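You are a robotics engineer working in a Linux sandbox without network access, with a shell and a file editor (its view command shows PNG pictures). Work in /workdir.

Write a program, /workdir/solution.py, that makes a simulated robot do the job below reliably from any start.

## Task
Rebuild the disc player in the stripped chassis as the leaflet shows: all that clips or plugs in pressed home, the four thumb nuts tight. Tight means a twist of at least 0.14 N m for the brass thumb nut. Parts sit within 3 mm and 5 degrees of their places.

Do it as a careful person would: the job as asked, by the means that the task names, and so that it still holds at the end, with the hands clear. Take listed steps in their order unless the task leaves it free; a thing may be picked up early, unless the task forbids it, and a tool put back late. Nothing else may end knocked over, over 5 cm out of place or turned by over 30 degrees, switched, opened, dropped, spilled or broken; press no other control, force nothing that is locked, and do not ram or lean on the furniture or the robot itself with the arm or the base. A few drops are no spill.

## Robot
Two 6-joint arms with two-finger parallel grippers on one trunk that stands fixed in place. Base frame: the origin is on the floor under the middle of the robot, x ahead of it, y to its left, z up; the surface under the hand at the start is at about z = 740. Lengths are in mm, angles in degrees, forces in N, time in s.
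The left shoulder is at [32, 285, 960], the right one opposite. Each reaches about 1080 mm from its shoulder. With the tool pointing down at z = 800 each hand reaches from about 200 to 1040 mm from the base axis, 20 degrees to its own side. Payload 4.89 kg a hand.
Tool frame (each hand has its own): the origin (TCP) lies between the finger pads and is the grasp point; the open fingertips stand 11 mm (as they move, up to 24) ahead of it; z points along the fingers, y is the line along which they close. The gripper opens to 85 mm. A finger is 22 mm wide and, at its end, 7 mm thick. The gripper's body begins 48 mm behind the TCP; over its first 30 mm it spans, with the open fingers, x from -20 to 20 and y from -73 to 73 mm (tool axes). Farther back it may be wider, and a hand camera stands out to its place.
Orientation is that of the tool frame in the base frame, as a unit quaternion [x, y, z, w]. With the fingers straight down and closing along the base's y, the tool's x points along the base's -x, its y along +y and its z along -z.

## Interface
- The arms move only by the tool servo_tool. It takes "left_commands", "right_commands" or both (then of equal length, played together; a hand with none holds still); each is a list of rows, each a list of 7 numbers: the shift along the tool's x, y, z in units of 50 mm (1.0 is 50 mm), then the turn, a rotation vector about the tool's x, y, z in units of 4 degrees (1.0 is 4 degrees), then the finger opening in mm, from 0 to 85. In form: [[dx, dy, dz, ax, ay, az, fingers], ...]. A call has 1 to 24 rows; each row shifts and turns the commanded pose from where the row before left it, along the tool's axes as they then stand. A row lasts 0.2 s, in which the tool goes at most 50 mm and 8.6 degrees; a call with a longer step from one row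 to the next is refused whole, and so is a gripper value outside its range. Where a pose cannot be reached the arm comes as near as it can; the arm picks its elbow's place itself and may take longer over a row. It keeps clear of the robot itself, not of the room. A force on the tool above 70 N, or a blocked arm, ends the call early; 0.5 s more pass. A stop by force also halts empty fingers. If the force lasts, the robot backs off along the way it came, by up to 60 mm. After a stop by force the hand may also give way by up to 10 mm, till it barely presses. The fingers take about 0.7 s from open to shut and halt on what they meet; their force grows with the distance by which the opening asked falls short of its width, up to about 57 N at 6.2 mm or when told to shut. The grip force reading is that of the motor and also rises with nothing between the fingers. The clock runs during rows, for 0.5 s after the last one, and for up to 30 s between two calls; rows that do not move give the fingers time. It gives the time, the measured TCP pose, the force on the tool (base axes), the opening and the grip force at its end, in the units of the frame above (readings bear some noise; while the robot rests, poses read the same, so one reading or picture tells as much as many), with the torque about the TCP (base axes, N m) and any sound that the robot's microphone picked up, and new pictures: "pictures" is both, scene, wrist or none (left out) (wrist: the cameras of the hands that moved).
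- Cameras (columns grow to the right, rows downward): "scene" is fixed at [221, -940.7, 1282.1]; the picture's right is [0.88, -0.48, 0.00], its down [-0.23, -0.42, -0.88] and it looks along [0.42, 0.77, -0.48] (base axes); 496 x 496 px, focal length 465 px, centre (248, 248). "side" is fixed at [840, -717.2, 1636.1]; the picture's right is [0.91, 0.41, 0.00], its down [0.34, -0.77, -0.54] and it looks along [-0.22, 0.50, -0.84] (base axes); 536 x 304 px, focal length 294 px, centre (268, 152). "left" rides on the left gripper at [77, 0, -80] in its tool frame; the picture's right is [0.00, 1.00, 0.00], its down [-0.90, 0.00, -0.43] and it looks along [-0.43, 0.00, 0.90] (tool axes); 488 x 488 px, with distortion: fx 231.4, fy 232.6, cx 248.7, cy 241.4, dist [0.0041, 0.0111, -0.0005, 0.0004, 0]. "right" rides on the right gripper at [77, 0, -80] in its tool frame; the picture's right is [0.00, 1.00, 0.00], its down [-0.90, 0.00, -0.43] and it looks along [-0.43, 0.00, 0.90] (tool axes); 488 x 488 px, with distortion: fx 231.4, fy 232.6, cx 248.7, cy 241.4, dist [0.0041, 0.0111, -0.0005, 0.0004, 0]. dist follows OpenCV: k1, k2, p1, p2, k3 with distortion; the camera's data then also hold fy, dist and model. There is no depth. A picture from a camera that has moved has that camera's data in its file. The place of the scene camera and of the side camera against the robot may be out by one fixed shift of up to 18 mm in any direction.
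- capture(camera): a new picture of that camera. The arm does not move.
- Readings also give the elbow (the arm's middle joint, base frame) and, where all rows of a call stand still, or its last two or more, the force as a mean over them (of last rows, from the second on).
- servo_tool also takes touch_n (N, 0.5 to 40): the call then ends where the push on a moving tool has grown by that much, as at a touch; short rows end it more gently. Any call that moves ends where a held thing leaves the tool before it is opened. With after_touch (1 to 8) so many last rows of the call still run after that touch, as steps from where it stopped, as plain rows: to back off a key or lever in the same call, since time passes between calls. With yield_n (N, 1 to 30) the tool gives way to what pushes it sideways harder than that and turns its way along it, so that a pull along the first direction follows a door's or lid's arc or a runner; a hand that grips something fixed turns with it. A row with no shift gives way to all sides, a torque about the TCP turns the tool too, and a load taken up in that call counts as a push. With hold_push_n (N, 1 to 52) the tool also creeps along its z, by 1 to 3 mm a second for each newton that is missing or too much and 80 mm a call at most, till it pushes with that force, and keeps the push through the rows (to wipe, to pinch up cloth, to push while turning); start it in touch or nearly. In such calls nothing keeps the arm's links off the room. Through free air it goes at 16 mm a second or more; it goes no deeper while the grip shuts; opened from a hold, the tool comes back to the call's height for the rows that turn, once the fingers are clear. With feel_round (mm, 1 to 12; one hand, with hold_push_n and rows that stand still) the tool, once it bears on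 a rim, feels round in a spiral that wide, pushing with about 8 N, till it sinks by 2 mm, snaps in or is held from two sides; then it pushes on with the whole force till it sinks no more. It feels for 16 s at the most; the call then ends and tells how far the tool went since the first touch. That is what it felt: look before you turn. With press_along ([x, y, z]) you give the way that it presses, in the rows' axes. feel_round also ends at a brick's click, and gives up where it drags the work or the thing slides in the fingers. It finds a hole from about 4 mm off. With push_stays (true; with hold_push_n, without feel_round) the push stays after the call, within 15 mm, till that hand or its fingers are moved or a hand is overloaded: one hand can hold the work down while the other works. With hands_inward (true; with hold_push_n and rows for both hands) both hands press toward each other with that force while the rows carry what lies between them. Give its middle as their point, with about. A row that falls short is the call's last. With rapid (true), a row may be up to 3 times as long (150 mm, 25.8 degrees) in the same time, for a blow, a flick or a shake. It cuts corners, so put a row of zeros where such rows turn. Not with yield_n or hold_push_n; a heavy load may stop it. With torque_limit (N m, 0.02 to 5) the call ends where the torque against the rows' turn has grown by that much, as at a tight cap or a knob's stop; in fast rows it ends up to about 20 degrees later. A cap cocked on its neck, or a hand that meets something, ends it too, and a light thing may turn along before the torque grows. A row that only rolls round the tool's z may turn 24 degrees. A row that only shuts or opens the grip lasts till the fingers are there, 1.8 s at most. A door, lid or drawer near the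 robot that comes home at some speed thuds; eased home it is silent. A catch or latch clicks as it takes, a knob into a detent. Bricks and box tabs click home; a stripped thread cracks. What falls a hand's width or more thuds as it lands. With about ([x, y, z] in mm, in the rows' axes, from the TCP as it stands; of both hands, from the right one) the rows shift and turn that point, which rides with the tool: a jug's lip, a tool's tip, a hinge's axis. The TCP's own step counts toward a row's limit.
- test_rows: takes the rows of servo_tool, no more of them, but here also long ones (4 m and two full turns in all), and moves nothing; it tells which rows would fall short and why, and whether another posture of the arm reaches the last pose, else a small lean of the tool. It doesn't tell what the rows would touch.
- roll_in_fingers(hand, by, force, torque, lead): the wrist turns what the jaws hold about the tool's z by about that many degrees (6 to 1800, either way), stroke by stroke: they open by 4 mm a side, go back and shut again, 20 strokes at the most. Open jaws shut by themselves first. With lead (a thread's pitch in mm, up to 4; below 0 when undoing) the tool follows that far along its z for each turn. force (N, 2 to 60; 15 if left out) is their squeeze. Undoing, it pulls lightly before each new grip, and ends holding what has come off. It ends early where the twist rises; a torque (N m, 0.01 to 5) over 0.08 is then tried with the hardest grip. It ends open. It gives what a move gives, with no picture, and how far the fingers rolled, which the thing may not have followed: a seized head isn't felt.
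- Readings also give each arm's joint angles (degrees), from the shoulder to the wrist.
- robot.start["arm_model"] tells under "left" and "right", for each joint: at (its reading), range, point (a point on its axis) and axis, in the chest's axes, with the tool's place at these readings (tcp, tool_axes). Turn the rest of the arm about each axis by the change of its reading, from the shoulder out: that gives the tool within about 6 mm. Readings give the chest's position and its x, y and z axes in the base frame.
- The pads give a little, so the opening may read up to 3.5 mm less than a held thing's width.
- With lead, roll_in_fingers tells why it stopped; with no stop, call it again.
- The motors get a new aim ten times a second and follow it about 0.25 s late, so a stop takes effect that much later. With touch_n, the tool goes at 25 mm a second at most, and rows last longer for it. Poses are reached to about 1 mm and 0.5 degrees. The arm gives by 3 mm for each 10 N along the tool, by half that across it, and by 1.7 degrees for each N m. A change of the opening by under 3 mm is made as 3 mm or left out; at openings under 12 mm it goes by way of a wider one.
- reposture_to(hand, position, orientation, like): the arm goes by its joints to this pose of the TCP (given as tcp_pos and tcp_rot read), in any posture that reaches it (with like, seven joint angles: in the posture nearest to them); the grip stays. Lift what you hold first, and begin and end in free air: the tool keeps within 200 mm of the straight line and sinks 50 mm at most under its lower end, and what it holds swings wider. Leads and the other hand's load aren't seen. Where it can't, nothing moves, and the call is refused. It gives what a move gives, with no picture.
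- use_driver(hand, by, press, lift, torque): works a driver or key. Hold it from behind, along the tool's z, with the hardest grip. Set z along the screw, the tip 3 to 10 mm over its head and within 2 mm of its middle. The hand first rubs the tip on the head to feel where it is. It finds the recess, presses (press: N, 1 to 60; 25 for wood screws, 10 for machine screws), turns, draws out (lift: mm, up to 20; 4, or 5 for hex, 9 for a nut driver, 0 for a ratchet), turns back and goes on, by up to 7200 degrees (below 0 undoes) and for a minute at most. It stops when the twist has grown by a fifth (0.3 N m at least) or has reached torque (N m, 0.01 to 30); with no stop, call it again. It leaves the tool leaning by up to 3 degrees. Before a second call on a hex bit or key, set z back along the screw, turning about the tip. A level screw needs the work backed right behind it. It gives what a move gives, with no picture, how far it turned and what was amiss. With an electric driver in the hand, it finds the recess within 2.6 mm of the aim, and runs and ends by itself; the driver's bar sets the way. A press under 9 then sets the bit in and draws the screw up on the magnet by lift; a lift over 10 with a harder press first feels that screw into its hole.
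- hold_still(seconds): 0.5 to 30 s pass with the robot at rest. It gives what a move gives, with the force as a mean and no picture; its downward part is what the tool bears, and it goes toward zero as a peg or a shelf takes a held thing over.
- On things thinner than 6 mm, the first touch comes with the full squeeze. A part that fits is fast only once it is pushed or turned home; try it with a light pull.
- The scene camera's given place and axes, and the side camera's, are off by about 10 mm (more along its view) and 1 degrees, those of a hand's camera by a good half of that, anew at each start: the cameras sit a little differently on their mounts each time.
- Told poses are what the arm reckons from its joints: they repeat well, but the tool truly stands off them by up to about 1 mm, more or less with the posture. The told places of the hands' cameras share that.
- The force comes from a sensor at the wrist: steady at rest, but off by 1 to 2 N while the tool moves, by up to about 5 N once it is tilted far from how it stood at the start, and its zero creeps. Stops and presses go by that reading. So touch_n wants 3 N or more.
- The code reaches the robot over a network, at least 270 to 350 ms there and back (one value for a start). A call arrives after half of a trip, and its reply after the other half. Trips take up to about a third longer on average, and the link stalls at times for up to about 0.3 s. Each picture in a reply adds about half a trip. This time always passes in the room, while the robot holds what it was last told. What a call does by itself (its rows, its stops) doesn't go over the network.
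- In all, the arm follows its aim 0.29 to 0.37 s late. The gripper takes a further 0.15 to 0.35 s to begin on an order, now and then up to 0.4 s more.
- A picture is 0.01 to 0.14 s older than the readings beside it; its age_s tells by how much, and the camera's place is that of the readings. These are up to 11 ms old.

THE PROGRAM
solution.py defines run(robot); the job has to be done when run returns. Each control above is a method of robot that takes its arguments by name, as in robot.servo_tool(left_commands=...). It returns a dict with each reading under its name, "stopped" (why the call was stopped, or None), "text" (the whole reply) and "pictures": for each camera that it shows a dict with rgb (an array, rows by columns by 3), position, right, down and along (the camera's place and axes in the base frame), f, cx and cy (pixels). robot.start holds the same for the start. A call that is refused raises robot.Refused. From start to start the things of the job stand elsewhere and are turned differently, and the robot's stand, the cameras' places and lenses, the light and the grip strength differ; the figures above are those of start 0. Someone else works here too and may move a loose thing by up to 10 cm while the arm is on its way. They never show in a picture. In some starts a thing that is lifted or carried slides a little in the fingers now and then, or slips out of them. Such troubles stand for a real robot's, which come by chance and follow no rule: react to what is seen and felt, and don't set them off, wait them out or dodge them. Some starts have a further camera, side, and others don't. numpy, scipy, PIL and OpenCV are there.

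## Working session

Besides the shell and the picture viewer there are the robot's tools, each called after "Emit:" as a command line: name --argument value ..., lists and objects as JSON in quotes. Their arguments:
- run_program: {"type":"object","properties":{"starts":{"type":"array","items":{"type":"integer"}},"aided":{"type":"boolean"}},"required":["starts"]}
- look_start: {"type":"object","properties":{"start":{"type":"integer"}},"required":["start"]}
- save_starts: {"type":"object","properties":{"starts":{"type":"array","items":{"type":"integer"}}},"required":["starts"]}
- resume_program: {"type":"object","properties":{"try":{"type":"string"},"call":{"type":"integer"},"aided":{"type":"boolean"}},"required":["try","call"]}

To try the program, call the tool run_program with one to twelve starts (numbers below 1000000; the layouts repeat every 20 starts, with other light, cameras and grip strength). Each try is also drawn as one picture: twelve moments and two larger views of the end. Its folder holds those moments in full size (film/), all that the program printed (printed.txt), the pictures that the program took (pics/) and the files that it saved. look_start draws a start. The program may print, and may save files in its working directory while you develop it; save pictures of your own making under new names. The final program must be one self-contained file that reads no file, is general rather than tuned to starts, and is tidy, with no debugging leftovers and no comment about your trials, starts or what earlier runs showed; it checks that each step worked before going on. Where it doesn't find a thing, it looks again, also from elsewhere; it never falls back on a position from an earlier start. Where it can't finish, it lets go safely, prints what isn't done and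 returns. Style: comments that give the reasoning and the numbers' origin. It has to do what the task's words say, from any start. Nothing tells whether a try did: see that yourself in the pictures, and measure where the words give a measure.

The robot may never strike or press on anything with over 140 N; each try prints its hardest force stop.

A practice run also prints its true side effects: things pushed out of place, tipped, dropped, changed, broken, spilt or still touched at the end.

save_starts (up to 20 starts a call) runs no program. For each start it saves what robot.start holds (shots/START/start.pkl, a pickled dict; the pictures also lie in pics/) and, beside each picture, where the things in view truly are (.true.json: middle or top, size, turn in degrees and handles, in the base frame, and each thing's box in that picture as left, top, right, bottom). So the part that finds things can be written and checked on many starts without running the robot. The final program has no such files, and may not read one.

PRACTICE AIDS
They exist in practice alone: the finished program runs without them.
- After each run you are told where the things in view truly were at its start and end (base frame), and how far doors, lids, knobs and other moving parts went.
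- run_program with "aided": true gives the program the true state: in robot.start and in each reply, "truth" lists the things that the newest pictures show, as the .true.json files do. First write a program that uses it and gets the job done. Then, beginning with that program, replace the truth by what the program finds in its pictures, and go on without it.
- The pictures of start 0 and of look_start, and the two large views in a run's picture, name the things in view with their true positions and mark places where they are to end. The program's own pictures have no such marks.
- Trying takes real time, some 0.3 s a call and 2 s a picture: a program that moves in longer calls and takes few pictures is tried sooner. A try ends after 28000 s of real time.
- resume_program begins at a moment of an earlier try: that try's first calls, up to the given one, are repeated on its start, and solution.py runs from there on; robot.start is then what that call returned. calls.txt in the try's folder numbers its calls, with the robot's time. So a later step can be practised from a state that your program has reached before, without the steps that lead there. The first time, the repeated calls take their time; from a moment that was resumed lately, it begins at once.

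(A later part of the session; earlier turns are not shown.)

```bash
cd /workdir && wc -l src/*.py && cat src/a_geometry.py src/bb_kinds.py
```

```text
   258 src/a_geometry.py
   131 src/b_models.py
   170 src/bb_kinds.py
   260 src/c_vision.py
   234 src/d_search.py
   163 src/e_arm.py
   104 src/f_workplace.py
   122 src/g_looking.py
   207 src/h_handling.py
   140 src/i_fitting.py
   106 src/j_job.py
  1895 total
import contextlib
import functools
import itertools
import re
from dataclasses import dataclass, replace

import cv2
import numpy as np
from scipy.spatial.transform import Rotation

# ---------------------------------------------------------------------------------------------
# Poses: 4 x 4 matrices, lengths in mm, angles in degrees
# ---------------------------------------------------------------------------------------------

X, Y, Z = np.eye(3)
LEVEL = np.eye(4)


def first(items):
    return items[0]


def pose(position=(0, 0, 0), rotation=None):
    matrix = np.eye(4)
    matrix[:3, 3] = position
    if rotation is not None:
        matrix[:3, :3] = rotation
    return matrix


def shift(x, y, z):
    return pose((x, y, z))


def turn(axis, degrees):
    return pose(rotation=cv2.Rodrigues(np.asarray(axis, float) * np.radians(degrees))[0])


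def inverse(matrix):
    return pose(-matrix[:3, :3].T @ matrix[:3, 3], matrix[:3, :3].T)


def apply(matrix, points):
    return np.asarray(points, float) @ matrix[:3, :3].T + matrix[:3, 3]


def twist(step):
    """The pose of a small step: three shifts, then a rotation vector in degrees."""
    return pose(step[:3], cv2.Rodrigues(np.radians(np.asarray(step[3:], float)))[0])


def step_of(matrix):
    """The reverse of twist()."""
    return np.r_[matrix[:3, 3], Rotation.from_matrix(matrix[:3, :3]).as_rotvec(degrees=True)]


def adjoint(frame):
    """Turns a small step along a frame's axes into the same step along its parent's."""
    rotation = frame[:3, :3]
    lever = np.radians(np.cross(frame[:3, 3], rotation.T).T)
    return np.block([[rotation, lever], [np.zeros((3, 3)), rotation]])


def moved(matrix, offset):
    """The pose shifted along the base axes."""
    return pose(offset) @ matrix


def apart(a, b):
    """Distance and angle between two poses."""
    step = step_of(inverse(a) @ b)
    return np.linalg.norm(step[:3]), np.linalg.norm(step[3:])


def unit(vectors):
    return vectors / np.maximum(np.linalg.norm(vectors, axis=-1, keepdims=True), 1e-9)


def swing(start, end):
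    """The least rotation that takes one direction to another."""
    axis = np.cross(start, end)
    if np.linalg.norm(axis) < 1e-9 and start @ end < 0:
        axis = np.cross(start, X if abs(start[0]) < 0.9 else Y)
        return turn(unit(axis), 180)
    return turn(unit(axis), np.degrees(np.arctan2(np.linalg.norm(axis), start @ end)))


def angle(a, b):
    """Between two unit vectors."""
    return np.degrees(np.arccos(np.clip(a @ b, -1, 1)))


def wrap(degrees):
    return (degrees + 180) % 360 - 180


# ---------------------------------------------------------------------------------------------
# Solids: unions of boxes and cylinders, for seeing and for keeping clear
# ---------------------------------------------------------------------------------------------

def box(material, x, y, z):
    return [(material, -1, *np.sort([x, y, z]).T)]


def rod(material, centre, diameter, span, axis=2):
    """A cylinder along an axis; centre holds its other two coordinates."""
    low = np.insert(np.array(centre, float) - diameter / 2, axis, min(span))
    high = np.insert(np.array(centre, float) + diameter / 2, axis, max(span))
    return [(material, axis, low, high)]


def spot(material, centre, diameter, z):
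    """A hole or a printed disc in a face that looks up: only its outline matters."""
    return rod(material, centre, diameter, (z - 0.5, z + 0.1 / diameter))


def mirrored(pieces, axis=1):
    flip = np.where(np.arange(3) == axis, -1, 1)
    return pieces + [(material, along, np.minimum(low * flip, high * flip),
                      np.maximum(low * flip, high * flip))
                     for material, along, low, high in pieces]


def across(width):
    return -width / 2, width / 2


class Solid:
    def __init__(self, pieces):
        self.pieces = pieces
        self.material = np.array([piece[0] for piece in pieces])
        self.axis, self.low, self.high = (np.array([piece[k] for piece in pieces])
                                          for k in (1, 2, 3))
        self.middle, self.half = (self.low + self.high) / 2, (self.high - self.low) / 2
        self.round = (self.axis[:, None] >= 0) & (self.axis[:, None] != np.arange(3))
        self.radius = (self.half * self.round).max(1)
        self.centre = (self.low.min(0) + self.high.max(0)) / 2
        self.size = self.high.max(0) - self.low.min(0)
        self.extent = np.linalg.norm(self.size) / 2
        self.cache = {}

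    def cast(self, origin, rays):
        """Where rays first meet the solid: distance (inf for a miss), piece, and face (the
        axis of its normal, or 3 for a round side)."""
        rays = np.where(np.abs(rays) < 1e-9, 1e-9, rays)
        offset = np.atleast_2d(origin)[:, None] - self.middle
        mid, width = -offset / rays[:, None], self.half / np.abs(rays[:, None])
        a = np.maximum((rays * rays) @ self.round.T, 1e-12)
        b = (rays[:, None] * offset * self.round).sum(2)
        root = b * b - a * ((offset * offset * self.round).sum(2) - self.radius ** 2)
        chord = np.sqrt(np.maximum(root, 0))
        is_box = self.axis < 0
        enter = np.dstack([mid - width, np.where(is_box, -np.inf, (-b - chord) / a)])
        leave = np.minimum((mid + width).min(2), np.where(is_box, np.inf, (chord - b) / a))
        first = enter.max(2)
        first = np.where((first < leave) & (first > 0), first, np.inf)
        piece, each = first.argmin(1), np.arange(len(rays))
        return first[each, piece], piece, enter[each, piece].argmax(1)

    def distance(self, points, pieces=slice(None)):
        """Signed distance of points from the solid, or from some of its pieces."""
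        offset, curved = np.abs(points[:, None] - self.middle[pieces]), self.round[pieces]
        radial = np.sqrt((offset * offset * curved).sum(2)) - self.radius[pieces]
        out = np.dstack([np.where(curved, -1e3, offset - self.half[pieces]),
                         np.where(self.axis[pieces] < 0, -1e3, radial)])
        return (np.linalg.norm(np.maximum(out, 0), axis=2) + np.minimum(out.max(2), 0)).min(1)

    def least_distance(self, points, limit):
        """The least of these distances, if under limit; what lies far apart is sifted out first."""
        reach = max(limit, 0)
        points = points[(np.abs(points - self.centre) < self.size / 2 + reach).all(1)]
        if len(points):
            near = ((self.low < points.max(0) + reach) & (self.high > points.min(0) - reach)).all(1)
            if near.any():
                return min(limit, self.distance(points, near).min())
        return limit

    def creases(self, spacing):
        """Points along every box edge and cylinder rim, with their tangents."""
        if spacing not in self.cache:
            points, tangents = [], []
            for middle, half, along, radius in zip(self.middle, self.half, self.axis, self.radius):
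                for k in range(3) if along < 0 else [along]:
                    w, u, v = np.roll(np.eye(3), -k, axis=0)
                    if along < 0:
                        line = spread(half[k], spacing)[:, None] * w
                        for a, b in itertools.product((-1, 1), repeat=2):
                            points.append(middle + half * (a * u + b * v) + line)
                            tangents.append(np.tile(w, (len(line), 1)))
                    else:
                        count = max(8, int(2 * np.pi * radius / spacing))
                        phase = np.linspace(0, 2 * np.pi, count, endpoint=False)[:, None]
                        for end in (-1, 1):
                            points.append(middle + end * half * w
                                          + radius * (np.cos(phase) * u + np.sin(phase) * v))
                            tangents.append(np.cos(phase) * v - np.sin(phase) * u)
            self.cache[spacing] = np.vstack(points), np.vstack(tangents)
        return self.cache[spacing]

    def bottom(self, place):
        """The height of the lowest point, with the solid at this pose."""
        return apply(place, self.creases(1)[0])[:, 2].min()

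    def outline(self, eye, spacing):
        """Points on the edges that show from an eye, with their tangents: creases, and the two
        lines along which each cylinder's side turns away."""
        points, tangents = ([each] for each in self.creases(spacing))
        for i in np.flatnonzero(self.axis >= 0):
            w = np.eye(3)[self.axis[i]]
            toward = (eye - self.middle[i]) * self.round[i]
            sine = self.radius[i] / max(np.linalg.norm(toward), 1e-9)
            line = spread(self.half[i] @ w, spacing)[:, None] * w
            for side in (-1, 1) if sine < 1 else ():
                out = unit(toward) * sine + side * np.cross(w, unit(toward)) * np.sqrt(1 - sine ** 2)
                points.append(self.middle[i] + self.radius[i] * out + line)
                tangents.append(np.tile(w, (len(line), 1)))
        points, tangents = np.vstack(points), np.vstack(tangents)
        # Two rays pass the edge by a hair: it shows if one of them ends there, and if they
        # end on different faces, depths or materials.
        depth, aside = np.linalg.norm(points - eye, axis=1), np.cross(unit(points - eye), tangents)
        (d1, piece1, face1), (d2, piece2, face2) = (
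            self.cast(eye, unit(points + side * 0.004 * unit(aside) - eye)) for side in (-1, 1))
        d1, d2 = np.minimum(d1, 1e4), np.minimum(d2, 1e4)
        keep = (np.abs(np.minimum(d1, d2) - depth) < 0.5) & (np.linalg.norm(aside, axis=1) > 0.25)
        keep &= (np.abs(d1 - d2) > 0.7) | (face1 != face2) | (self.material[piece1] != self.material[piece2])
        return points[keep], tangents[keep]


def spread(half, spacing):
    """Even steps from -half to half, short of the ends; none on a line under 2 mm."""
    count = max(1, round(2 * half / spacing)) if half >= 1 else 0
    return half * (2 * (np.arange(count) + 0.5) / max(count, 1) - 1)


def first_hit(things, origin, rays):
    """Distance along each unit ray to the nearest of the things, given as (solid, pose)."""
    nearest = np.full(len(rays), np.inf)
    for solid, place in things:
        back = inverse(place)
        start, local = apply(back, origin), rays @ back[:3, :3].T
        near = np.linalg.norm(np.cross(solid.centre - start, local), axis=1) < solid.extent
        if near.any():
            nearest[near] = np.minimum(nearest[near], solid.cast(start, local[near])[0])
    return nearest


def clearance(a, b, limit):
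    """The gap between two things given as (solid, pose), exact up to limit.

    The nearest points of two such solids lie on a crease of one of them."""
    gap = limit
    if (np.linalg.norm(apply(a[1], a[0].centre) - apply(b[1], b[0].centre))
            > a[0].extent + b[0].extent + limit):
        return gap
    for (one, here), (other, there) in ((a, b), (b, a)):
        if one.extent < 400:  # the furniture's long creases would only cost time
            gap = other.least_distance(apply(inverse(there) @ here, one.creases(3)[0]), gap)
    return gap
# ---------------------------------------------------------------------------------------------
# The kinds of part: how each may lie, how it is held and how it goes in
# ---------------------------------------------------------------------------------------------

@dataclass(eq=False)
class Grip:
    tool: np.ndarray  # the tool's pose in the part's frame
    width: float
    cost: float
    seats: bool  # whether the part may be put in with it, or only be turned over
    short: float  # how far over its goal the part is let go, since the fingers cannot follow


def grips(tip, closings, width, along=-Z, cost=0, seats=True, short=0, aside=()):
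    """Grips with the fingertips at this point and the fingers along this direction, that close
    along one of these lines; the camera may be on either side. Where room is short, the
    fingers may also stand aside by one of these distances."""
    along, found = unit(np.array(along, float)), []
    for closing, offset in itertools.product(closings, (0, *aside)):
        centre = tip - along * fingertip(width) + offset * np.cross(closing, along)
        found += [Grip(pose(centre, np.c_[np.cross(line, along), line, along]), width, cost + abs(offset) / 8, seats, short)
                  for line in (closing, -closing)]
    return found


@dataclass(eq=False)
class Kind:
    name: str
    solid: Solid
    side: int  # where it is looked for first: 1 left of the chassis, -1 right of it, 0 behind
    rests: list  # how it may lie: (rotation, the turn about z after which it looks the same)
    grips: list
    entry: float  # how far over its seat it first meets its pegs, studs or guides
    catch: float = 0  # how far over its seat its clips or its thread hold it up; 0: it has none
    top: tuple = ()  # where the shut fingers press it, and the lines along which they may close
    twins: list = ()  # turns about its middle after which it fits its seat as before
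    spin: object = None  # the axis of a round part
    leans: tuple = ()  # by how much it may lean across the mat's edge
    bases: tuple = (-8, 0)  # it lies on the bench or on the mat

    def alike(self, place):
        """This pose and its twins."""
        middle = pose(self.solid.centre)
        return [place] + [place @ middle @ twin @ inverse(middle) for twin in self.twins]

    def nearest(self, place, other):
        """Of all the poses that look like place, the one that is turned most nearly like other."""
        poses = self.alike(place)
        if self.spin is not None:
            poses = [pose(each[:3, 3], swing(other[:3, :3] @ self.spin, each[:3, :3] @ self.spin)[:3, :3]
                          @ other[:3, :3]) for each in poses]
        return min(poses, key=lambda each: apart(each, other)[1])

    def spun(self, place, step, ahead=X):
        """This pose, its twins and, for a round part, their turns about its axis. The first turn
        has its x downward or, if the axis stands nearly upright, ahead."""
        if self.spin is None:
            return self.alike(place)
        poses = []
        for each in self.alike(place):
            toward = each[:3, :3].T @ (ahead if abs(each[2, :3] @ self.spin) > 0.97 else -Z)
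            phase = np.degrees(np.arctan2(toward @ np.cross(self.spin, X), toward @ X))
            poses += [each @ turn(self.spin, phase + k) for k in range(0, 360, step)]
        return poses

    def tumbled(self, place):
        """A round part at the same spot with its axis in all directions, 45 degrees apart."""
        axes = [unit(np.array(axis, float)) for axis in itertools.product((1, 0, -1), repeat=3) if any(axis)]
        return [pose(apply(place, self.solid.centre)) @ swing(Z, axis) @ pose(-self.solid.centre)
                for axis in axes[:13 if self.twins else 26]]

    def mistakes(self, place):
        """This pose and the one most easily taken for it from afar: end for end."""
        if self.twins:
            return [place]
        middle = pose(apply(place, self.solid.centre))
        return [place, middle @ turn(X if abs(place[2, 2]) > 0.7 and self.spin is Z else Z, 180) @ inverse(middle) @ place]

    def settled(self, place, mat):
        """The pose laid flat on the nearest surface, or None if it is too far from that."""
        ups = [place[:3, :3] @ rest[2, :3] for rest, _ in self.rests]
        if self.spin is not None:
            axis = place[:3, :3] @ self.spin
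            ups = [np.sign(axis[2]) * axis] * (self.spin is Z) + [unit(Z - axis * axis[2])]
        up = max(ups, key=lambda each: each[2])
        middle = pose(apply(place, self.solid.centre))
        flat = middle @ swing(up, Z) @ inverse(middle) @ place
        drop = min(np.add(self.bases + DECKS, mat - self.solid.bottom(flat)), key=abs)
        return moved(flat, drop * Z) if angle(up, Z) < 10 and abs(drop) < 3 else None

    def apart(self, a, b):
        middle = pose(self.solid.centre)
        return apart(self.nearest(a, b) @ middle, b @ middle)


ALL_ROUND = [turn(Z, degrees)[:3, 0] for degrees in range(0, 180, 15)]
HALF_TURN = turn(Z, 180)
UPRIGHT, ON_A_SIDE = [(LEVEL, 360)], [(turn(X, 90), 360), (turn(X, -90), 360)]
# A part that lies on its side is taken with the fingers at 45 degrees, a corner of each pad
# 1 mm over the ground: when the part stands up, they lean as far the other way.
KINDS = {kind.name: kind for kind in [  # large ones first: once found, they cannot pass for small ones
    Kind("front panel", PANEL, 0, UPRIGHT, grips((0, 0, 30), [X], 10),
         entry=44, bases=(0,)),
    Kind("drive", DRIVE, 1, UPRIGHT, grips((0, 0, 15.5), ALL_ROUND, 28.3), entry=17),
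    Kind("decoder board", DECODER, -1, UPRIGHT, grips((0, 0, 12), ALL_ROUND, 20),
         entry=6.5, catch=1.5, top=((0, 0, 27.6), ALL_ROUND)),
    Kind("mains board", MAINS, 1, UPRIGHT, grips((3.9, 0, 11), [Y], 26.2) + grips((3.9, 0, 11), [X], 27.4),
         entry=6.5, catch=1.5, top=((3.9, 0, 27.3), ALL_ROUND)),
    Kind("display", DISPLAY, -1, UPRIGHT + [(turn(Y, 90), 360), (turn(Y, -90), 360)],
         grips((-3.9, 0, 23), [X], 9.4) + grips((-9.6, 0, 14.4), [Y], 71.6, (1, 0, -1), short=10)
         + grips((-1.8, 0, 22.2), [Z], 20.3, X, seats=False, aside=(-20, 20)),
         entry=20.4, top=((0, 0, 36), [Y]), leans=(10,)),
    Kind("clamp bridge", BRIDGE, -1, [(LEVEL, 180)],
         grips((0, 0, 5), [X], 31.8) + grips((0, 0, 9), ALL_ROUND, 31.8, cost=0.7)
         + grips((5.5, 0, 8.8), [Y], 31.8, (0.3, 0, -1), seats=False),
         entry=7.5, catch=2.5, top=((0, 0, 14), ALL_ROUND), twins=[HALF_TURN], leans=(8, 18, 30)),
    Kind("cooler", COOLER, -1, [(LEVEL, 180), (turn(Y, 90), 360)],
         grips((0, 0, 9), [Y], 30) + grips((0, 0, 9), [X], 28, cost=0.5)
         + grips((0, 0, 11), [Y], 30, (0.36, 0, -1), seats=False) + grips((0, 0, 11), [X], 28, (0, 0.36, -1), seats=False),
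         entry=6.7, catch=1.5, top=((0, 0, 21), [X, Y]), twins=[HALF_TURN], leans=(18,)),
    Kind("switch", SWITCH, 1, UPRIGHT + ON_A_SIDE + [(turn(Y, -90), 360)], 
         grips((-17.5, 0, 9), [Y], 23.6) + grips((-17.5, 0, 16), [Y], 23.6, cost=0.5)
         + grips((-17, 0, 13), [Y], 23.6, (0.36, 0, -1), seats=False)
         + sum((grips((0, 0, 16), [Y], 37.8, (way * 0.36, 0, -1), seats=False)
                + grips((0, way * 23.5, 15), [X], 10.5, (0, -way * 0.36, -1), seats=False, cost=1)
                + grips((0, way * 26.5, 17), [X], 10.5, (0, way * 0.36, -1), seats=False, cost=1) for way in (-1, 1)), []),
         entry=30.2, leans=(20,)),
    Kind("tuner", TUNER, -1, UPRIGHT + ON_A_SIDE,
         grips((-3, 0, 23.5), [Y], 11.6)  # held by its ends it would pivot on the socket's rim
         + sum((grips((4.5, way * 3, 10.2), [X], 51, (0, -way, -1), seats=False)
                + grips((4.5, way * 3, 18), [X], 51, way * Y, seats=False) for way in (-1, 1)), []),
         entry=6.6, catch=4, top=((0, 0, 26.6), [X, Y]), leans=(15,), bases=(-8, 0, 1.4)),
    Kind("thumb nut", NUT, -1, [(LEVEL, 0), (turn(X, 180), 0), (turn(X, 90), 360)],
         grips((0, 0, 4.6), [Y], 19.2, short=3.8)  # any lower, the fingers would meet the drive's bar
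         + grips((0, 0, 8.5), [Y], 19.2, seats=False) + grips((5, 0, 5), [Y], 19.2, seats=False)
         + grips((0.8, 0, 5.5), [Y], 19.2, (1, 0, -1), seats=False, short=3)
         + grips((0.8, 0, 10), [Y], 19.2, (1, 0, 1), seats=False, short=5.5)
         + grips((3, 0, 6.4), [Z], 12.8, X, seats=False, aside=(-6, 6)),
         entry=10, catch=5.3, spin=Z, leans=(30,)),
    Kind("damper", DAMPER, 1, [(LEVEL, 0), (turn(X, 90), 180)],
         grips((0, 0, 3), [Y], 16, aside=(5, 8)) + grips((1, 0, 4.5), [Y], 16, (0.36, 0, -1), cost=0.5)
         + grips((6, 0, 5.5), [Y], 16, (0.27, 0, -1), seats=False) + grips((4, 0, 6), [Y], 16, X, seats=False, aside=(6,))
         + grips((-0.8, 0, 4), [Y], 16, (1, 0, -1), seats=False, short=4.5)
         + grips((3, 0, 12.5), [Y], 16, (1, 0, 0.36), seats=False) + grips((3, 0, 15), [Y], 16, (1, 0, 0.36), seats=False, cost=1)
         + grips((5, 0, 6), [Z], 12, X, seats=False, aside=(-6, 6))
         + grips((-1, 0, 6), [Z], 12, X, seats=False, cost=1, aside=(-6, 6)),
         entry=29, twins=[turn(X, 180)], spin=Z, leans=(30,)),
    Kind("fuse", FUSE, 1, [(LEVEL, 180)],
         grips((0, 0, -2), [X], 5.6, short=6.5, aside=(8,)) + grips((0, 19, -1.5), [X], 6.2, seats=False, cost=1)
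         + grips((0, 19, -1), [X], 6.2, (0, 0.2, -1), seats=False, cost=1)
         + grips((0, 0, -2), [Y], 32, seats=False, aside=(5, 9)),
         entry=6.5, catch=3, top=((0, 0, 2.8), [Y]), twins=[HALF_TURN], spin=Y, leans=(15,), bases=(-8, 0, 8)),
]}


@dataclass
class Step:
    name: str
    carrier: str  # what the part sits on
    seat: tuple  # where, in the carrier's frame


# The leaflet's steps in their order.
STEPS = ([Step("decoder board", "chassis", (12, -128, 22.9)), Step("mains board", "chassis", (8, 138, 22.9)),
          Step("switch", "chassis", (98.8, 138.1, 29.2)), Step("fuse", "mains board", (-40, 0, 10.6)),
          Step("tuner", "decoder board", (6.35, -31, 9.3)), Step("cooler", "decoder board", (-38, 2, 4.8))]
         + [Step("damper", "chassis", (*stud, FLOOR)) for stud in STUDS] + [Step("drive", "chassis", (8, 8, 27))]
         + [Step("thumb nut", "chassis", (*stud, 34)) for stud in STUDS]
         + [Step("clamp bridge", "drive", (0, 0, 23.5)), Step("display", "chassis", (-70, -116, FLOOR)),
            Step("front panel", "chassis", (-91, 0, FLOOR))])
```

```bash
cd /workdir && cat src/e_arm.py src/f_workplace.py
```

```text
# ---------------------------------------------------------------------------------------------
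# One arm: its kinematics, its moves and its camera
# ---------------------------------------------------------------------------------------------

DOWN = pose(rotation=np.diag([-1.0, 1.0, -1.0]))  # fingers down, camera toward the robot


class Trouble(Exception):
    """A step did not work out; it may be tried again."""


class Lost(Trouble):
    """The part is not where it was thought to be."""


class Stuck(Exception):
    """A step did not work out, and trying it again would not help."""


class Eye:
    """A hand camera: told is its pose on the tool as reported, mount the correction to that,
    cast the mat's hue in its pictures."""

    def __init__(self, told):
        self.told, self.mount, self.cast = told, np.eye(4), np.array([-0.2, 0.03])

    @property
    def on_tool(self):
        return self.told @ self.mount


class Arm:
    # Read off robot.start["arm_model"]: link lengths, and how far the upper arm, the forearm
    # and the wrist stand toward the robot's middle from the first joint's axis.
    UPPER, FORE, WRIST, TOOL = 425, 392, 100, 242
    INSETS = 138, 7, 134

    def __init__(self, robot, side):
        self.robot, self.side = robot, side
        self.sign = 1 if side == "left" else -1
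        model = robot.start["arm_model"][side]
        self.root = np.add(robot.start["chest position"], model["point"][0])
        self.limits = np.delete(np.array(model["range"]), 2, axis=0) + (4, -4)  # the third is fixed
        self.snaps = 0
        self.read(robot.start)
        self.aim, self.jaw = self.tool, min(self.opening, 85)
        self.eye = Eye(inverse(self.tool) @ told_place(robot.start["pictures"][side]))

    def read(self, reply):
        self.reply = reply
        self.tool = pose(reply[self.side + "_tcp_pos"],
                         Rotation.from_quat(reply[self.side + "_tcp_rot"]).as_matrix())
        self.opening = reply[self.side + "_opening"]
        self.force = np.array(reply[self.side + "_contact_force"])
        self.listen(reply)

    def listen(self, reply):
        self.snaps += any(line.startswith("heard") and "snap" in line for line in reply["text"].splitlines())

    def joints(self, tool):
        """The six joint angles for a tool pose, elbow up and wrist behind; None if out of reach."""
        wrist = tool[:3, 3] - self.TOOL * tool[:3, 2] - self.root
        radius = np.hypot(*wrist[:2])
        if radius < self.INSETS[2] + 30:
            return None
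        heading = np.arctan2(wrist[1], wrist[0]) + self.sign * np.arcsin(self.INSETS[2] / radius)
        ahead = np.array([np.cos(heading), np.sin(heading), 0])
        left = np.cross(Z, ahead)
        link = unit(np.cross(tool[:3, 2], left))
        x, z = (wrist - self.WRIST * link) @ np.array([ahead, Z]).T
        cosine = (x * x + z * z - self.UPPER ** 2 - self.FORE ** 2) / (2 * self.UPPER * self.FORE)
        if abs(cosine) > 0.985:  # a straight elbow cannot follow small moves
            return None
        elbow = np.arccos(cosine)
        shoulder = np.arctan2(x, z) - np.arctan2(self.FORE * np.sin(elbow), self.UPPER + self.FORE * cosine)
        found = np.degrees([-self.sign * heading, shoulder, elbow,
                            shoulder + elbow + np.arctan2(link[2], link @ ahead),
                            np.arccos(-self.sign * tool[:3, 2] @ left),
                            -self.sign * np.arctan2(link @ tool[:3, 1], -link @ tool[:3, 0])])
        within = (found > self.limits[:, 0]) & (found < self.limits[:, 1])
        return found if within.all() and 25 < found[4] < 155 else None  # the wrist locks at 0 and 180

    def chain(self, joints):
        """The tool pose at these joint angles, and balls (x, y, z, radius) that cover the arm."""
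        frame = pose(self.root) @ turn(Z, -self.sign * joints[0])
        upper = frame @ turn(Y, joints[1])
        fore = upper @ shift(0, 0, self.UPPER) @ turn(Y, joints[2])
        link = fore @ shift(0, -self.sign * self.INSETS[2], self.FORE) @ turn(Y, -joints[3])
        wrist = link @ shift(self.WRIST, 0, 0) @ turn(X, self.sign * (joints[4] - 90))
        tool = wrist @ shift(0, 0, -self.TOOL) @ turn(Z, self.sign * joints[5]) @ DOWN
        a, b, c = -self.sign * np.array(self.INSETS)
        spans = [(upper, (0, a, 150), (0, a, self.UPPER), 62), (fore, (0, b, 0), (0, b, self.FORE), 48),
                 (fore, (0, self.sign * 10, 0), (0, a, 0), 62),
                 (fore, (0, self.sign * 14, self.FORE - 70), (0, self.sign * 14, self.FORE), 50),
                 (fore, (0, 0, self.FORE), (0, c, self.FORE), 46),
                 (link, (-20, 0, 0), (self.WRIST, 0, 0), 46), (wrist, (0, 0, 20), (0, 0, -60), 46)]
        return tool, np.vstack([np.c_[apply(place, np.linspace(start, end, 8)), np.full(8, radius)]
                                for place, start, end, radius in spans])

    def rows(self, poses, jaw, stride):
        """servo_tool's rows through these poses: at most stride mm and 8.3 degrees each."""
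        rows, last = [], self.aim
        for goal in poses:
            step = step_of(inverse(last) @ goal)
            count = max(1, int(np.ceil(max(np.linalg.norm(step[:3]) / stride, np.linalg.norm(step[3:]) / 8.3))))
            start = last
            for k in range(1, count + 1):
                here = start @ twist(step * k / count)
                rows.append(([*(step_of(inverse(last) @ here) / (50, 50, 50, 4, 4, 4)), jaw], here))
                last = here
        return rows

    def move(self, poses, jaw=None, stride=48, rest=0, look=False, **options):
        """Moves through the poses and rests for some rows. Tells whether it got to the end."""
        self.jaw = self.jaw if jaw is None else float(np.clip(jaw, 0, 85))
        rows = self.rows(list(poses) + [poses[-1] if poses else self.aim] * rest, self.jaw, stride)
        while rows:
            now, rows = rows[:24], rows[24:]
            self.read(self.robot.servo_tool(**{self.side + "_commands": [row for row, _ in now]},
                                            pictures="wrist" if look and not rows else "none", **options))
            self.aim = now[-1][1]
            if self.reply["stopped"] or re.search("out of reach|leant on", self.reply["text"]):
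                self.aim = self.tool
                if "left the tool" in (self.reply["stopped"] or ""):
                    raise Lost("it slipped out of the fingers")
                return False
        distance, degrees = apart(self.aim, self.tool)
        if "hold_push_n" in options or (np.linalg.norm(self.force) < 6 and (distance > 3 or degrees > 1.5)):
            self.aim = self.tool  # the robot has shifted its own aim
        return True

    def settle(self, goal, within):
        """Nudges the tool toward a pose. The joints move in steps worth about 1 mm, so a small
        nudge does nothing or too much, and it may take a few."""
        for _ in range(4):
            miss = goal[:3, 3] - self.tool[:3, 3]
            if (np.abs(miss) < within).all():
                break
            self.move([moved(self.aim, 0.6 * miss)])

    def lower(self, distance, force=5, **options):
        """Goes straight down, at 10 mm a second, till it touches. Tells whether it did."""
        return not self.move([moved(self.aim, -distance * Z)], stride=2, touch_n=force, **options)

    def push(self, force, aside=(0, 0, 0), **options):
        """Presses straight down, however the tool leans, after a small shift."""
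        self.move([moved(self.aim, aside)], rest=3, hold_push_n=force, press_along=list(-self.aim[2, :3]), **options)

    def roll(self, degrees, torque, lead):
        """Screws on what the fingers hold, and leaves them open. Tells whether the twist rose to
        the torque, and how far they rolled."""
        self.read(self.robot.roll_in_fingers(hand=self.side, by=degrees, torque=torque, lead=lead))
        self.aim, self.jaw = self.tool, self.opening
        text = self.reply["text"]
        return "rose to the torque" in text, abs(float(re.search(r"rolled: (\S+)", text)[1]))

    def view(self):
        """The picture that came with the last move, or a new one."""
        reply = self.reply
        if self.side not in (reply.get("pictures") or {}):
            reply = self.robot.capture(camera=self.side)
            self.listen(reply)
        return View(reply["pictures"][self.side], self.eye, self.opening)
# ---------------------------------------------------------------------------------------------
# The workplace as the program knows it, and ways through it
# ---------------------------------------------------------------------------------------------

CRUISE = 80  # height of the lowest point on long ways: the finished player is 65 mm high


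@dataclass(eq=False)
class Part:
    kind: Kind
    place: object = None  # its pose; None while it has not been found
    home: bool = False


def gap(tool, opening, things, limit, load=None):
    """The room left round the hand and its load (solid, pose in the tool), up to limit."""
    moving = [(hand(round(opening)), tool)] + ([(load[0], tool @ load[1])] if load else [])
    for one, other in itertools.product(moving, things):
        limit = clearance(one, other, limit)
        if limit < -2:
            break
    return limit


class Workplace:
    def __init__(self):
        # The frame is where the chassis stood at first; the chassis itself is loose and may shift.
        self.frame = self.chassis = shift(650, 0, BENCH + MAT_THICKNESS)  # until it has been seen
        self.leaflet = LEAFLET_PLACE
        self.parts = [Part(KINDS[step.name]) for step in STEPS]

    def fixtures(self):
        return ([(solid, self.frame) for solid in (GROUND, HOLDERS, FURNITURE)]
                + [(CHASSIS, self.chassis), (LEAFLET, self.frame @ self.leaflet)])

    def move_chassis(self, place):
        for part in self.parts:
            if part.home:
                part.place = place @ inverse(self.chassis) @ part.place
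        self.chassis = place

    def things(self, but=()):
        return self.fixtures() + [(part.kind.solid, part.place) for part in self.parts
                                  if part.place is not None and part not in but]

    def free_spot(self, side, but):
        """The point on one half of the mat that has the most room round it."""
        spots = apply(self.frame, [(x, side * y, 12) for x in range(-70, 161, 15) for y in range(240, 391, 15)])
        room = np.min([solid.distance(apply(inverse(place), spots)) for solid, place in self.things(but)[1:]], axis=0)
        return spots[np.argmax(np.minimum(room, 90) - np.abs(spots[:, 0] - 650) / 20)] - 12 * Z

    def reaches(self, arm, tool):
        """Whether the arm gets to this pose with its links clear of the furniture."""
        joints = arm.joints(tool)
        if joints is None:
            return False
        balls = arm.chain(joints)[1]
        return not any((solid.distance(apply(inverse(place), balls[:, :3])) < balls[:, 3] + 8).any()
                       for solid, place in self.fixtures())

    def free(self, arm, tool, opening, things, room, load=None):
        """Whether the arm gets to this pose with so much room round the hand and its load."""
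        return self.reaches(arm, tool) and gap(tool, opening, things, room, load) >= room

    def aloft(self, arm, tool, load, height):
        """The pose lifted till all of hand and load is this far over the mat."""
        moving = [(hand(40), tool)] + ([(load[0], tool @ load[1])] if load else [])
        lowest = min(solid.bottom(place) for solid, place in moving)
        lifted = moved(tool, Z * max(0, self.frame[2, 3] + height - lowest))
        inward = unit((arm.root - tool[:3, 3]) * (1, 1, 0))
        for back in (0, 30, 60):  # far out, the arm has to draw in to get up
            if arm.joints(moved(lifted, inward * back)) is not None:
                return moved(lifted, inward * back)
        return lifted

    def route(self, arm, start, goal, *conditions):
        """Poses that lead from start to goal in free air, or None. Near the shelf the arm may
        have to go round by the middle of its half of the mat."""
        way = self.leg(arm, start, goal, *conditions)
        if way is None:
            hub = self.frame @ shift(40, arm.sign * 220, 190) @ DOWN
            there = self.leg(arm, start, hub, *conditions)
            on = there and self.leg(arm, hub, goal, *conditions)
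            way = on and there + on
        return way

    def leg(self, arm, start, goal, opening, things, load=None):
        """Up, over and down. The middle part runs evenly in the joints, which keeps it inside
        their ranges."""
        near = apart(start, goal)[0] < 130
        for height, room in [(0, 12)] * int(near) + [(CRUISE, 2), (CRUISE + 70, 2)]:
            up, over = (self.aloft(arm, end, load, height) for end in (start, goal))
            ends = arm.joints(up), arm.joints(over)
            if ends[0] is None or ends[1] is None:
                continue
            count = int(max(apart(up, over)[0] / 42, np.abs(ends[1] - ends[0]).max() / 7.5)) + 1
            middle = [arm.chain(joints)[0] for joints in np.linspace(*ends, count + 1)[1:-1]]
            halves = [a @ twist(step_of(inverse(a) @ b) * share) for a, b in ((start, up), (over, goal))
                      for share in (0.3, 0.6, 1.0) if apart(a, b)[0] > 1]
            if all(self.free(arm, each, opening, things, room, load) for each in halves + middle):
                # The arm lags its aim by about 0.3 s; a second row at a corner keeps it square.
                return ([up, up] * int(apart(start, up)[0] > 1) + middle
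                        + [over, over] * int(apart(over, goal)[0] > 1) + [goal])
        return None
```

```bash
cd /workdir && cat src/i_fitting.py src/j_job.py
```

```text
# ---------------------------------------------------------------------------------------------
# Putting parts in
# ---------------------------------------------------------------------------------------------

TIGHT = 0.2  # N m: the task's 0.14 and a margin for the wrist sensor's noise
PITCH = 0.8  # the studs are M5


class Fitting(Handling):
    def carrier(self, step):
        return next((part for part in self.room.parts if part.kind.name == step.carrier), None)

    def seat(self, step):
        carrier = self.carrier(step)
        return (carrier.place if carrier else self.room.chassis) @ pose(step.seat)

    def see_seat(self, step, view, others):
        """Corrects the poses of the chassis and of the part's carrier by a view from over the seat."""
        room, carrier = self.room, self.carrier(step)
        things = [each for each in others if each[0] not in (GROUND, CHASSIS)]
        for shifts, turns, reach in (((1, 1, 0.3), 0.2, 8), ((5, 5, 0.3), 1, 24)):
            place, worth = fit(CHASSIS, room.chassis, [view], leeway(LEVEL, shifts, (0.02, 0.02, turns)), things, reach)
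            if worth > 0.3:
                break
        else:
            raise Trouble("the chassis is not where it was")
        room.move_chassis(place)
        if carrier:
            carrier.place, _ = fit(carrier.kind.solid, carrier.place, [view], leeway(LEVEL, (0.5, 0.5, 0.3), (0.02, 0.02, 0.15)),
                                   [each for each in others[1:] if each[0] is not carrier.kind.solid], 6)

    def line_up(self, step, plan):
        """Brings a held part just over its seat or holder. Returns the tool's pose with the part in it."""
        arm, kind, goal = plan.arm, plan.part.kind, plan.goal
        view = self.bring_over(plan, goal.place, kind.entry + 14)
        if goal.kind == "seat":
            turned = inverse(self.seat(step)) @ goal.place
            self.see_seat(step, view, self.room.things(but=[plan.part]) + [(kind.solid, view.tool @ plan.hold)])
            goal.place = self.seat(step) @ turned
        seated = kind.nearest(goal.place, arm.tool @ plan.hold) @ inverse(plan.hold)
        over = moved(seated, Z * (kind.entry + 2.5))
        arm.move([over], stride=5, touch_n=6)
        arm.settle(over, (0.4, 0.4, 1.5))
        return seated

    def sink(self, arm, seated, rest, end):
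        """Lowers a held part toward end over its seat, feeling for the way in. Tells whether it
        got down to about rest over its seat."""
        for k in range(5):
            if k % 2:
                arm.push(10, feel_round=3)
            else:
                arm.lower(arm.tool[2, 3] - seated[2, 3] - end)
            if arm.tool[2, 3] - seated[2, 3] < rest + 2:
                return True
        return False

    def insert(self, step, plan):
        """Takes the held part down to its clips, its thread or its seat. Returns the tool's pose
        with the part right home."""
        arm, short = plan.arm, plan.grip.short
        rest = max(short, plan.part.kind.catch * (plan.goal.kind == "seat"))
        for _ in range(3):
            seated = self.line_up(step, plan)
            if self.sink(arm, seated, rest, short - 2 if short else -4):
                return seated
            arm.move([moved(arm.aim, Z * (seated[2, 3] + plan.part.kind.entry + 14 - arm.tool[2, 3]))], stride=8)
        raise Trouble("it does not go in")

    def press(self, arm, forces, lowest):
        """Raises the push step by step until a clip snaps: the jolt that follows is about twice
        the push. Gives up where the tool sinks below lowest, as when the fingers slide."""
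        snaps = arm.snaps
        for force in forces:
            arm.push(force)
            if arm.snaps > snaps or arm.tool[2, 3] < lowest or arm.reply["stopped"]:
                break

    def press_top(self, arm, part, forces):
        """Presses on a part with the tips of the shut fingers, then draws back to look."""
        things = self.room.things(but=[part])
        tools = [part.place @ grip.tool for grip in grips(*part.kind.top, 0)]
        tool = min(tools, key=lambda each: self.strain(arm, each) + apart(each, arm.aim)[1] / 90 - gap(each, 0, things, 2))
        over = moved(tool, Z * (part.kind.catch + 7))
        self.travel(arm, moved(over, 12 * Z), 0)
        arm.move([over], stride=5, touch_n=5)
        arm.settle(over, (0.8, 0.8, 2))
        arm.lower(part.kind.catch + 10)
        self.press(arm, forces, tool[2, 3] - 2)
        arm.move([moved(arm.aim, 10 * Z)])
        arm.move([moved(arm.aim, 20 * Z)], 50, rest=1, look=True)

    def see_seated(self, arm, part, seat, up):
        """How far over its seat the newest view shows a part, which may be as much as up."""
        kind, others, view = part.kind, self.room.things(but=[part])[1:], arm.view()
        tries = []
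        for height in np.arange(0, up + 1, 3.0):
            freedom = leeway(upright_at(kind.solid, seat), (1, 1, 1.5), [min(2, 60 / kind.solid.extent)] * 3)
            tries.append(fit(kind.solid, moved(seat, height * Z), [view], freedom, others, 10)[::-1])
        worth, place = max(tries, key=first)
        offset = apply(place, kind.solid.centre) - apply(seat, kind.solid.centre)
        if worth < 0.25 or np.linalg.norm(offset[:2]) > 3:
            raise Lost("it does not show at its seat")
        return offset[2]

    def screw_on(self, plan, seated):
        """Runs a nut down its stud. It is tight when a further try at the full twist hardly turns it."""
        arm = plan.arm
        for _ in range(8):
            tight, degrees = arm.roll(1800, TIGHT, PITCH)
            plan.hold = None
            if (tight and degrees < 15) or arm.tool[2, 3] < seated[2, 3] - 2.5:
                break
        arm.move([back(arm.aim, 30)], stride=10, look=True)
        return tight

    def put_in(self, step, plan):
        """Seats the held part, and presses or screws it home."""
        arm, part, kind, snaps = plan.arm, plan.part, plan.part.kind, plan.arm.snaps
        seated = self.insert(step, plan)
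        part.place = seat = seated @ plan.hold
        if kind.solid is NUT:
            fast = self.screw_on(plan, seated)
            part.home = self.see_seated(arm, part, seat, kind.catch) < 2 and fast
            if not part.home:
                raise Stuck("it did not come tight on its seat")
            return
        if not plan.grip.short and arm.snaps == snaps:
            # Over about 40 N the fingers slide; what merely drops in gets one light push.
            self.press(arm, range(10, 35, 6) if kind.catch else [10], seated[2, 3] - 1.5)
        self.let_go(plan)
        for _ in range(3):
            height = self.see_seated(arm, part, seat, max(kind.catch, plan.grip.short))
            part.home = height < 2 and (arm.snaps > snaps or not kind.catch)
            if part.home or not kind.top:
                break
            self.press_top(arm, part, range(8 if plan.grip.short else 28, 53, 4) if kind.catch else [10, 20])
        if not part.home:
            part.place = moved(seat, height * Z)
            raise Trouble("it did not go home")
# ---------------------------------------------------------------------------------------------
# The job
# ---------------------------------------------------------------------------------------------

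class Job(Fitting):
    plan_in_hand = None

    def choose(self, step, shunned):
        """The best next move for a step: a part of its kind to the seat, or else to a place
        from which it can get there."""
        kind = KINDS[step.name]
        loose = [part for part in self.room.parts if part.kind is kind and not part.home and part.place is not None]
        seats = [Goal(place, 0, "seat") for place in kind.spun(self.seat(step), 30)
                 if kind.solid is not FUSE or place[2, 2] > 0.99]
        for goals, shallower in [(seats, 0), (None, 0), (None, 1.5), (None, 3)]:
            plans = [self.plan(part, goals or self.resting_places(part), shunned, shallower) for part in loose]
            plans = [plan for plan in plans if plan]
            if plans:
                return min(plans, key=lambda plan: plan.cost)
        return None

    def move_part(self, step, plan):
        self.take(plan)
        if plan.goal.kind == "mat":
            self.put_down(plan, plan.goal.place, plan.grip.short)
        elif plan.goal.kind == "holder":
            plan.part.place = self.insert(step, plan) @ plan.hold
            self.let_go(plan)
        else:
            self.put_in(step, plan)

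    def recover(self, plan, trouble):
        """Frees the hand after a failed move, and finds out where the part is now."""
        arm, part = plan.arm, plan.part
        if plan.hold is not None and not isinstance(trouble, Lost):
            try:
                self.draw_back(arm)
                self.put_down(plan, plan.start, 0)
                return
            except Lost as again:
                trouble = again
        spot = apply(part.place if plan.hold is None else arm.tool @ plan.hold, part.kind.solid.centre)
        plan.hold = None
        self.draw_back(arm)
        if isinstance(trouble, Lost):
            part.place = None
            self.look_round([part], spot)

    def draw_back(self, arm):
        """Takes the hand out of any tight place, by the way it came."""
        if arm is self.active and arm.tool[2, 3] < self.room.frame[2, 3] + 110:
            arm.move([back(arm.aim, 30)], stride=5, touch_n=20)

    def carry_out(self, step):
        """Tries a step until it is done. Turning a part over may take three moves by itself."""
        shunned, heights = [], [170, 260]
        for _ in range(14):
            plan = self.plan_in_hand = self.choose(step, shunned)
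            if plan is None:
                if not heights:
                    raise Stuck("it was not found, or cannot be taken as it lies")
                wanted = [part for part in self.room.parts if part.kind.name == step.name and not part.home]
                for part in wanted:
                    part.place = None
                self.look_again(wanted, heights.pop(0))
                continue
            try:
                if self.close_look(plan):
                    self.move_part(step, plan)
            except Trouble as trouble:
                print(f"{step.name}: {trouble}")
                shunned.append(plan.start @ plan.grip.tool)
                self.recover(plan, trouble)
            if plan.part.home:
                return
        raise Stuck("it failed too often")

    def work(self):
        self.survey()
        self.look_again(self.room.parts, 170)
        for step in STEPS:
            self.carry_out(step)

    def leave(self):
        """Sets down whatever is still held, and takes the hands away."""
        plan, arm = self.plan_in_hand, self.active
        if plan and plan.hold is not None:
            with contextlib.suppress(Trouble):
                arm.lower(max(arm.tool[2, 3] - BENCH, 1), 4)
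            self.let_go(plan)
        if arm:
            try:
                self.park(arm)
            except Trouble:
                arm.move([moved(arm.aim, 100 * Z)], stride=5, touch_n=15)


def run(robot):
    job = Job(robot)
    try:
        job.work()
    except (Trouble, Stuck, robot.Refused) as reason:
        print(f"Gave up: {reason}.")
    job.leave()
    left = [part.kind.name for part in job.room.parts if not part.home]
    print("Not done: " + ", ".join(left) if left else "The player is rebuilt.")
```

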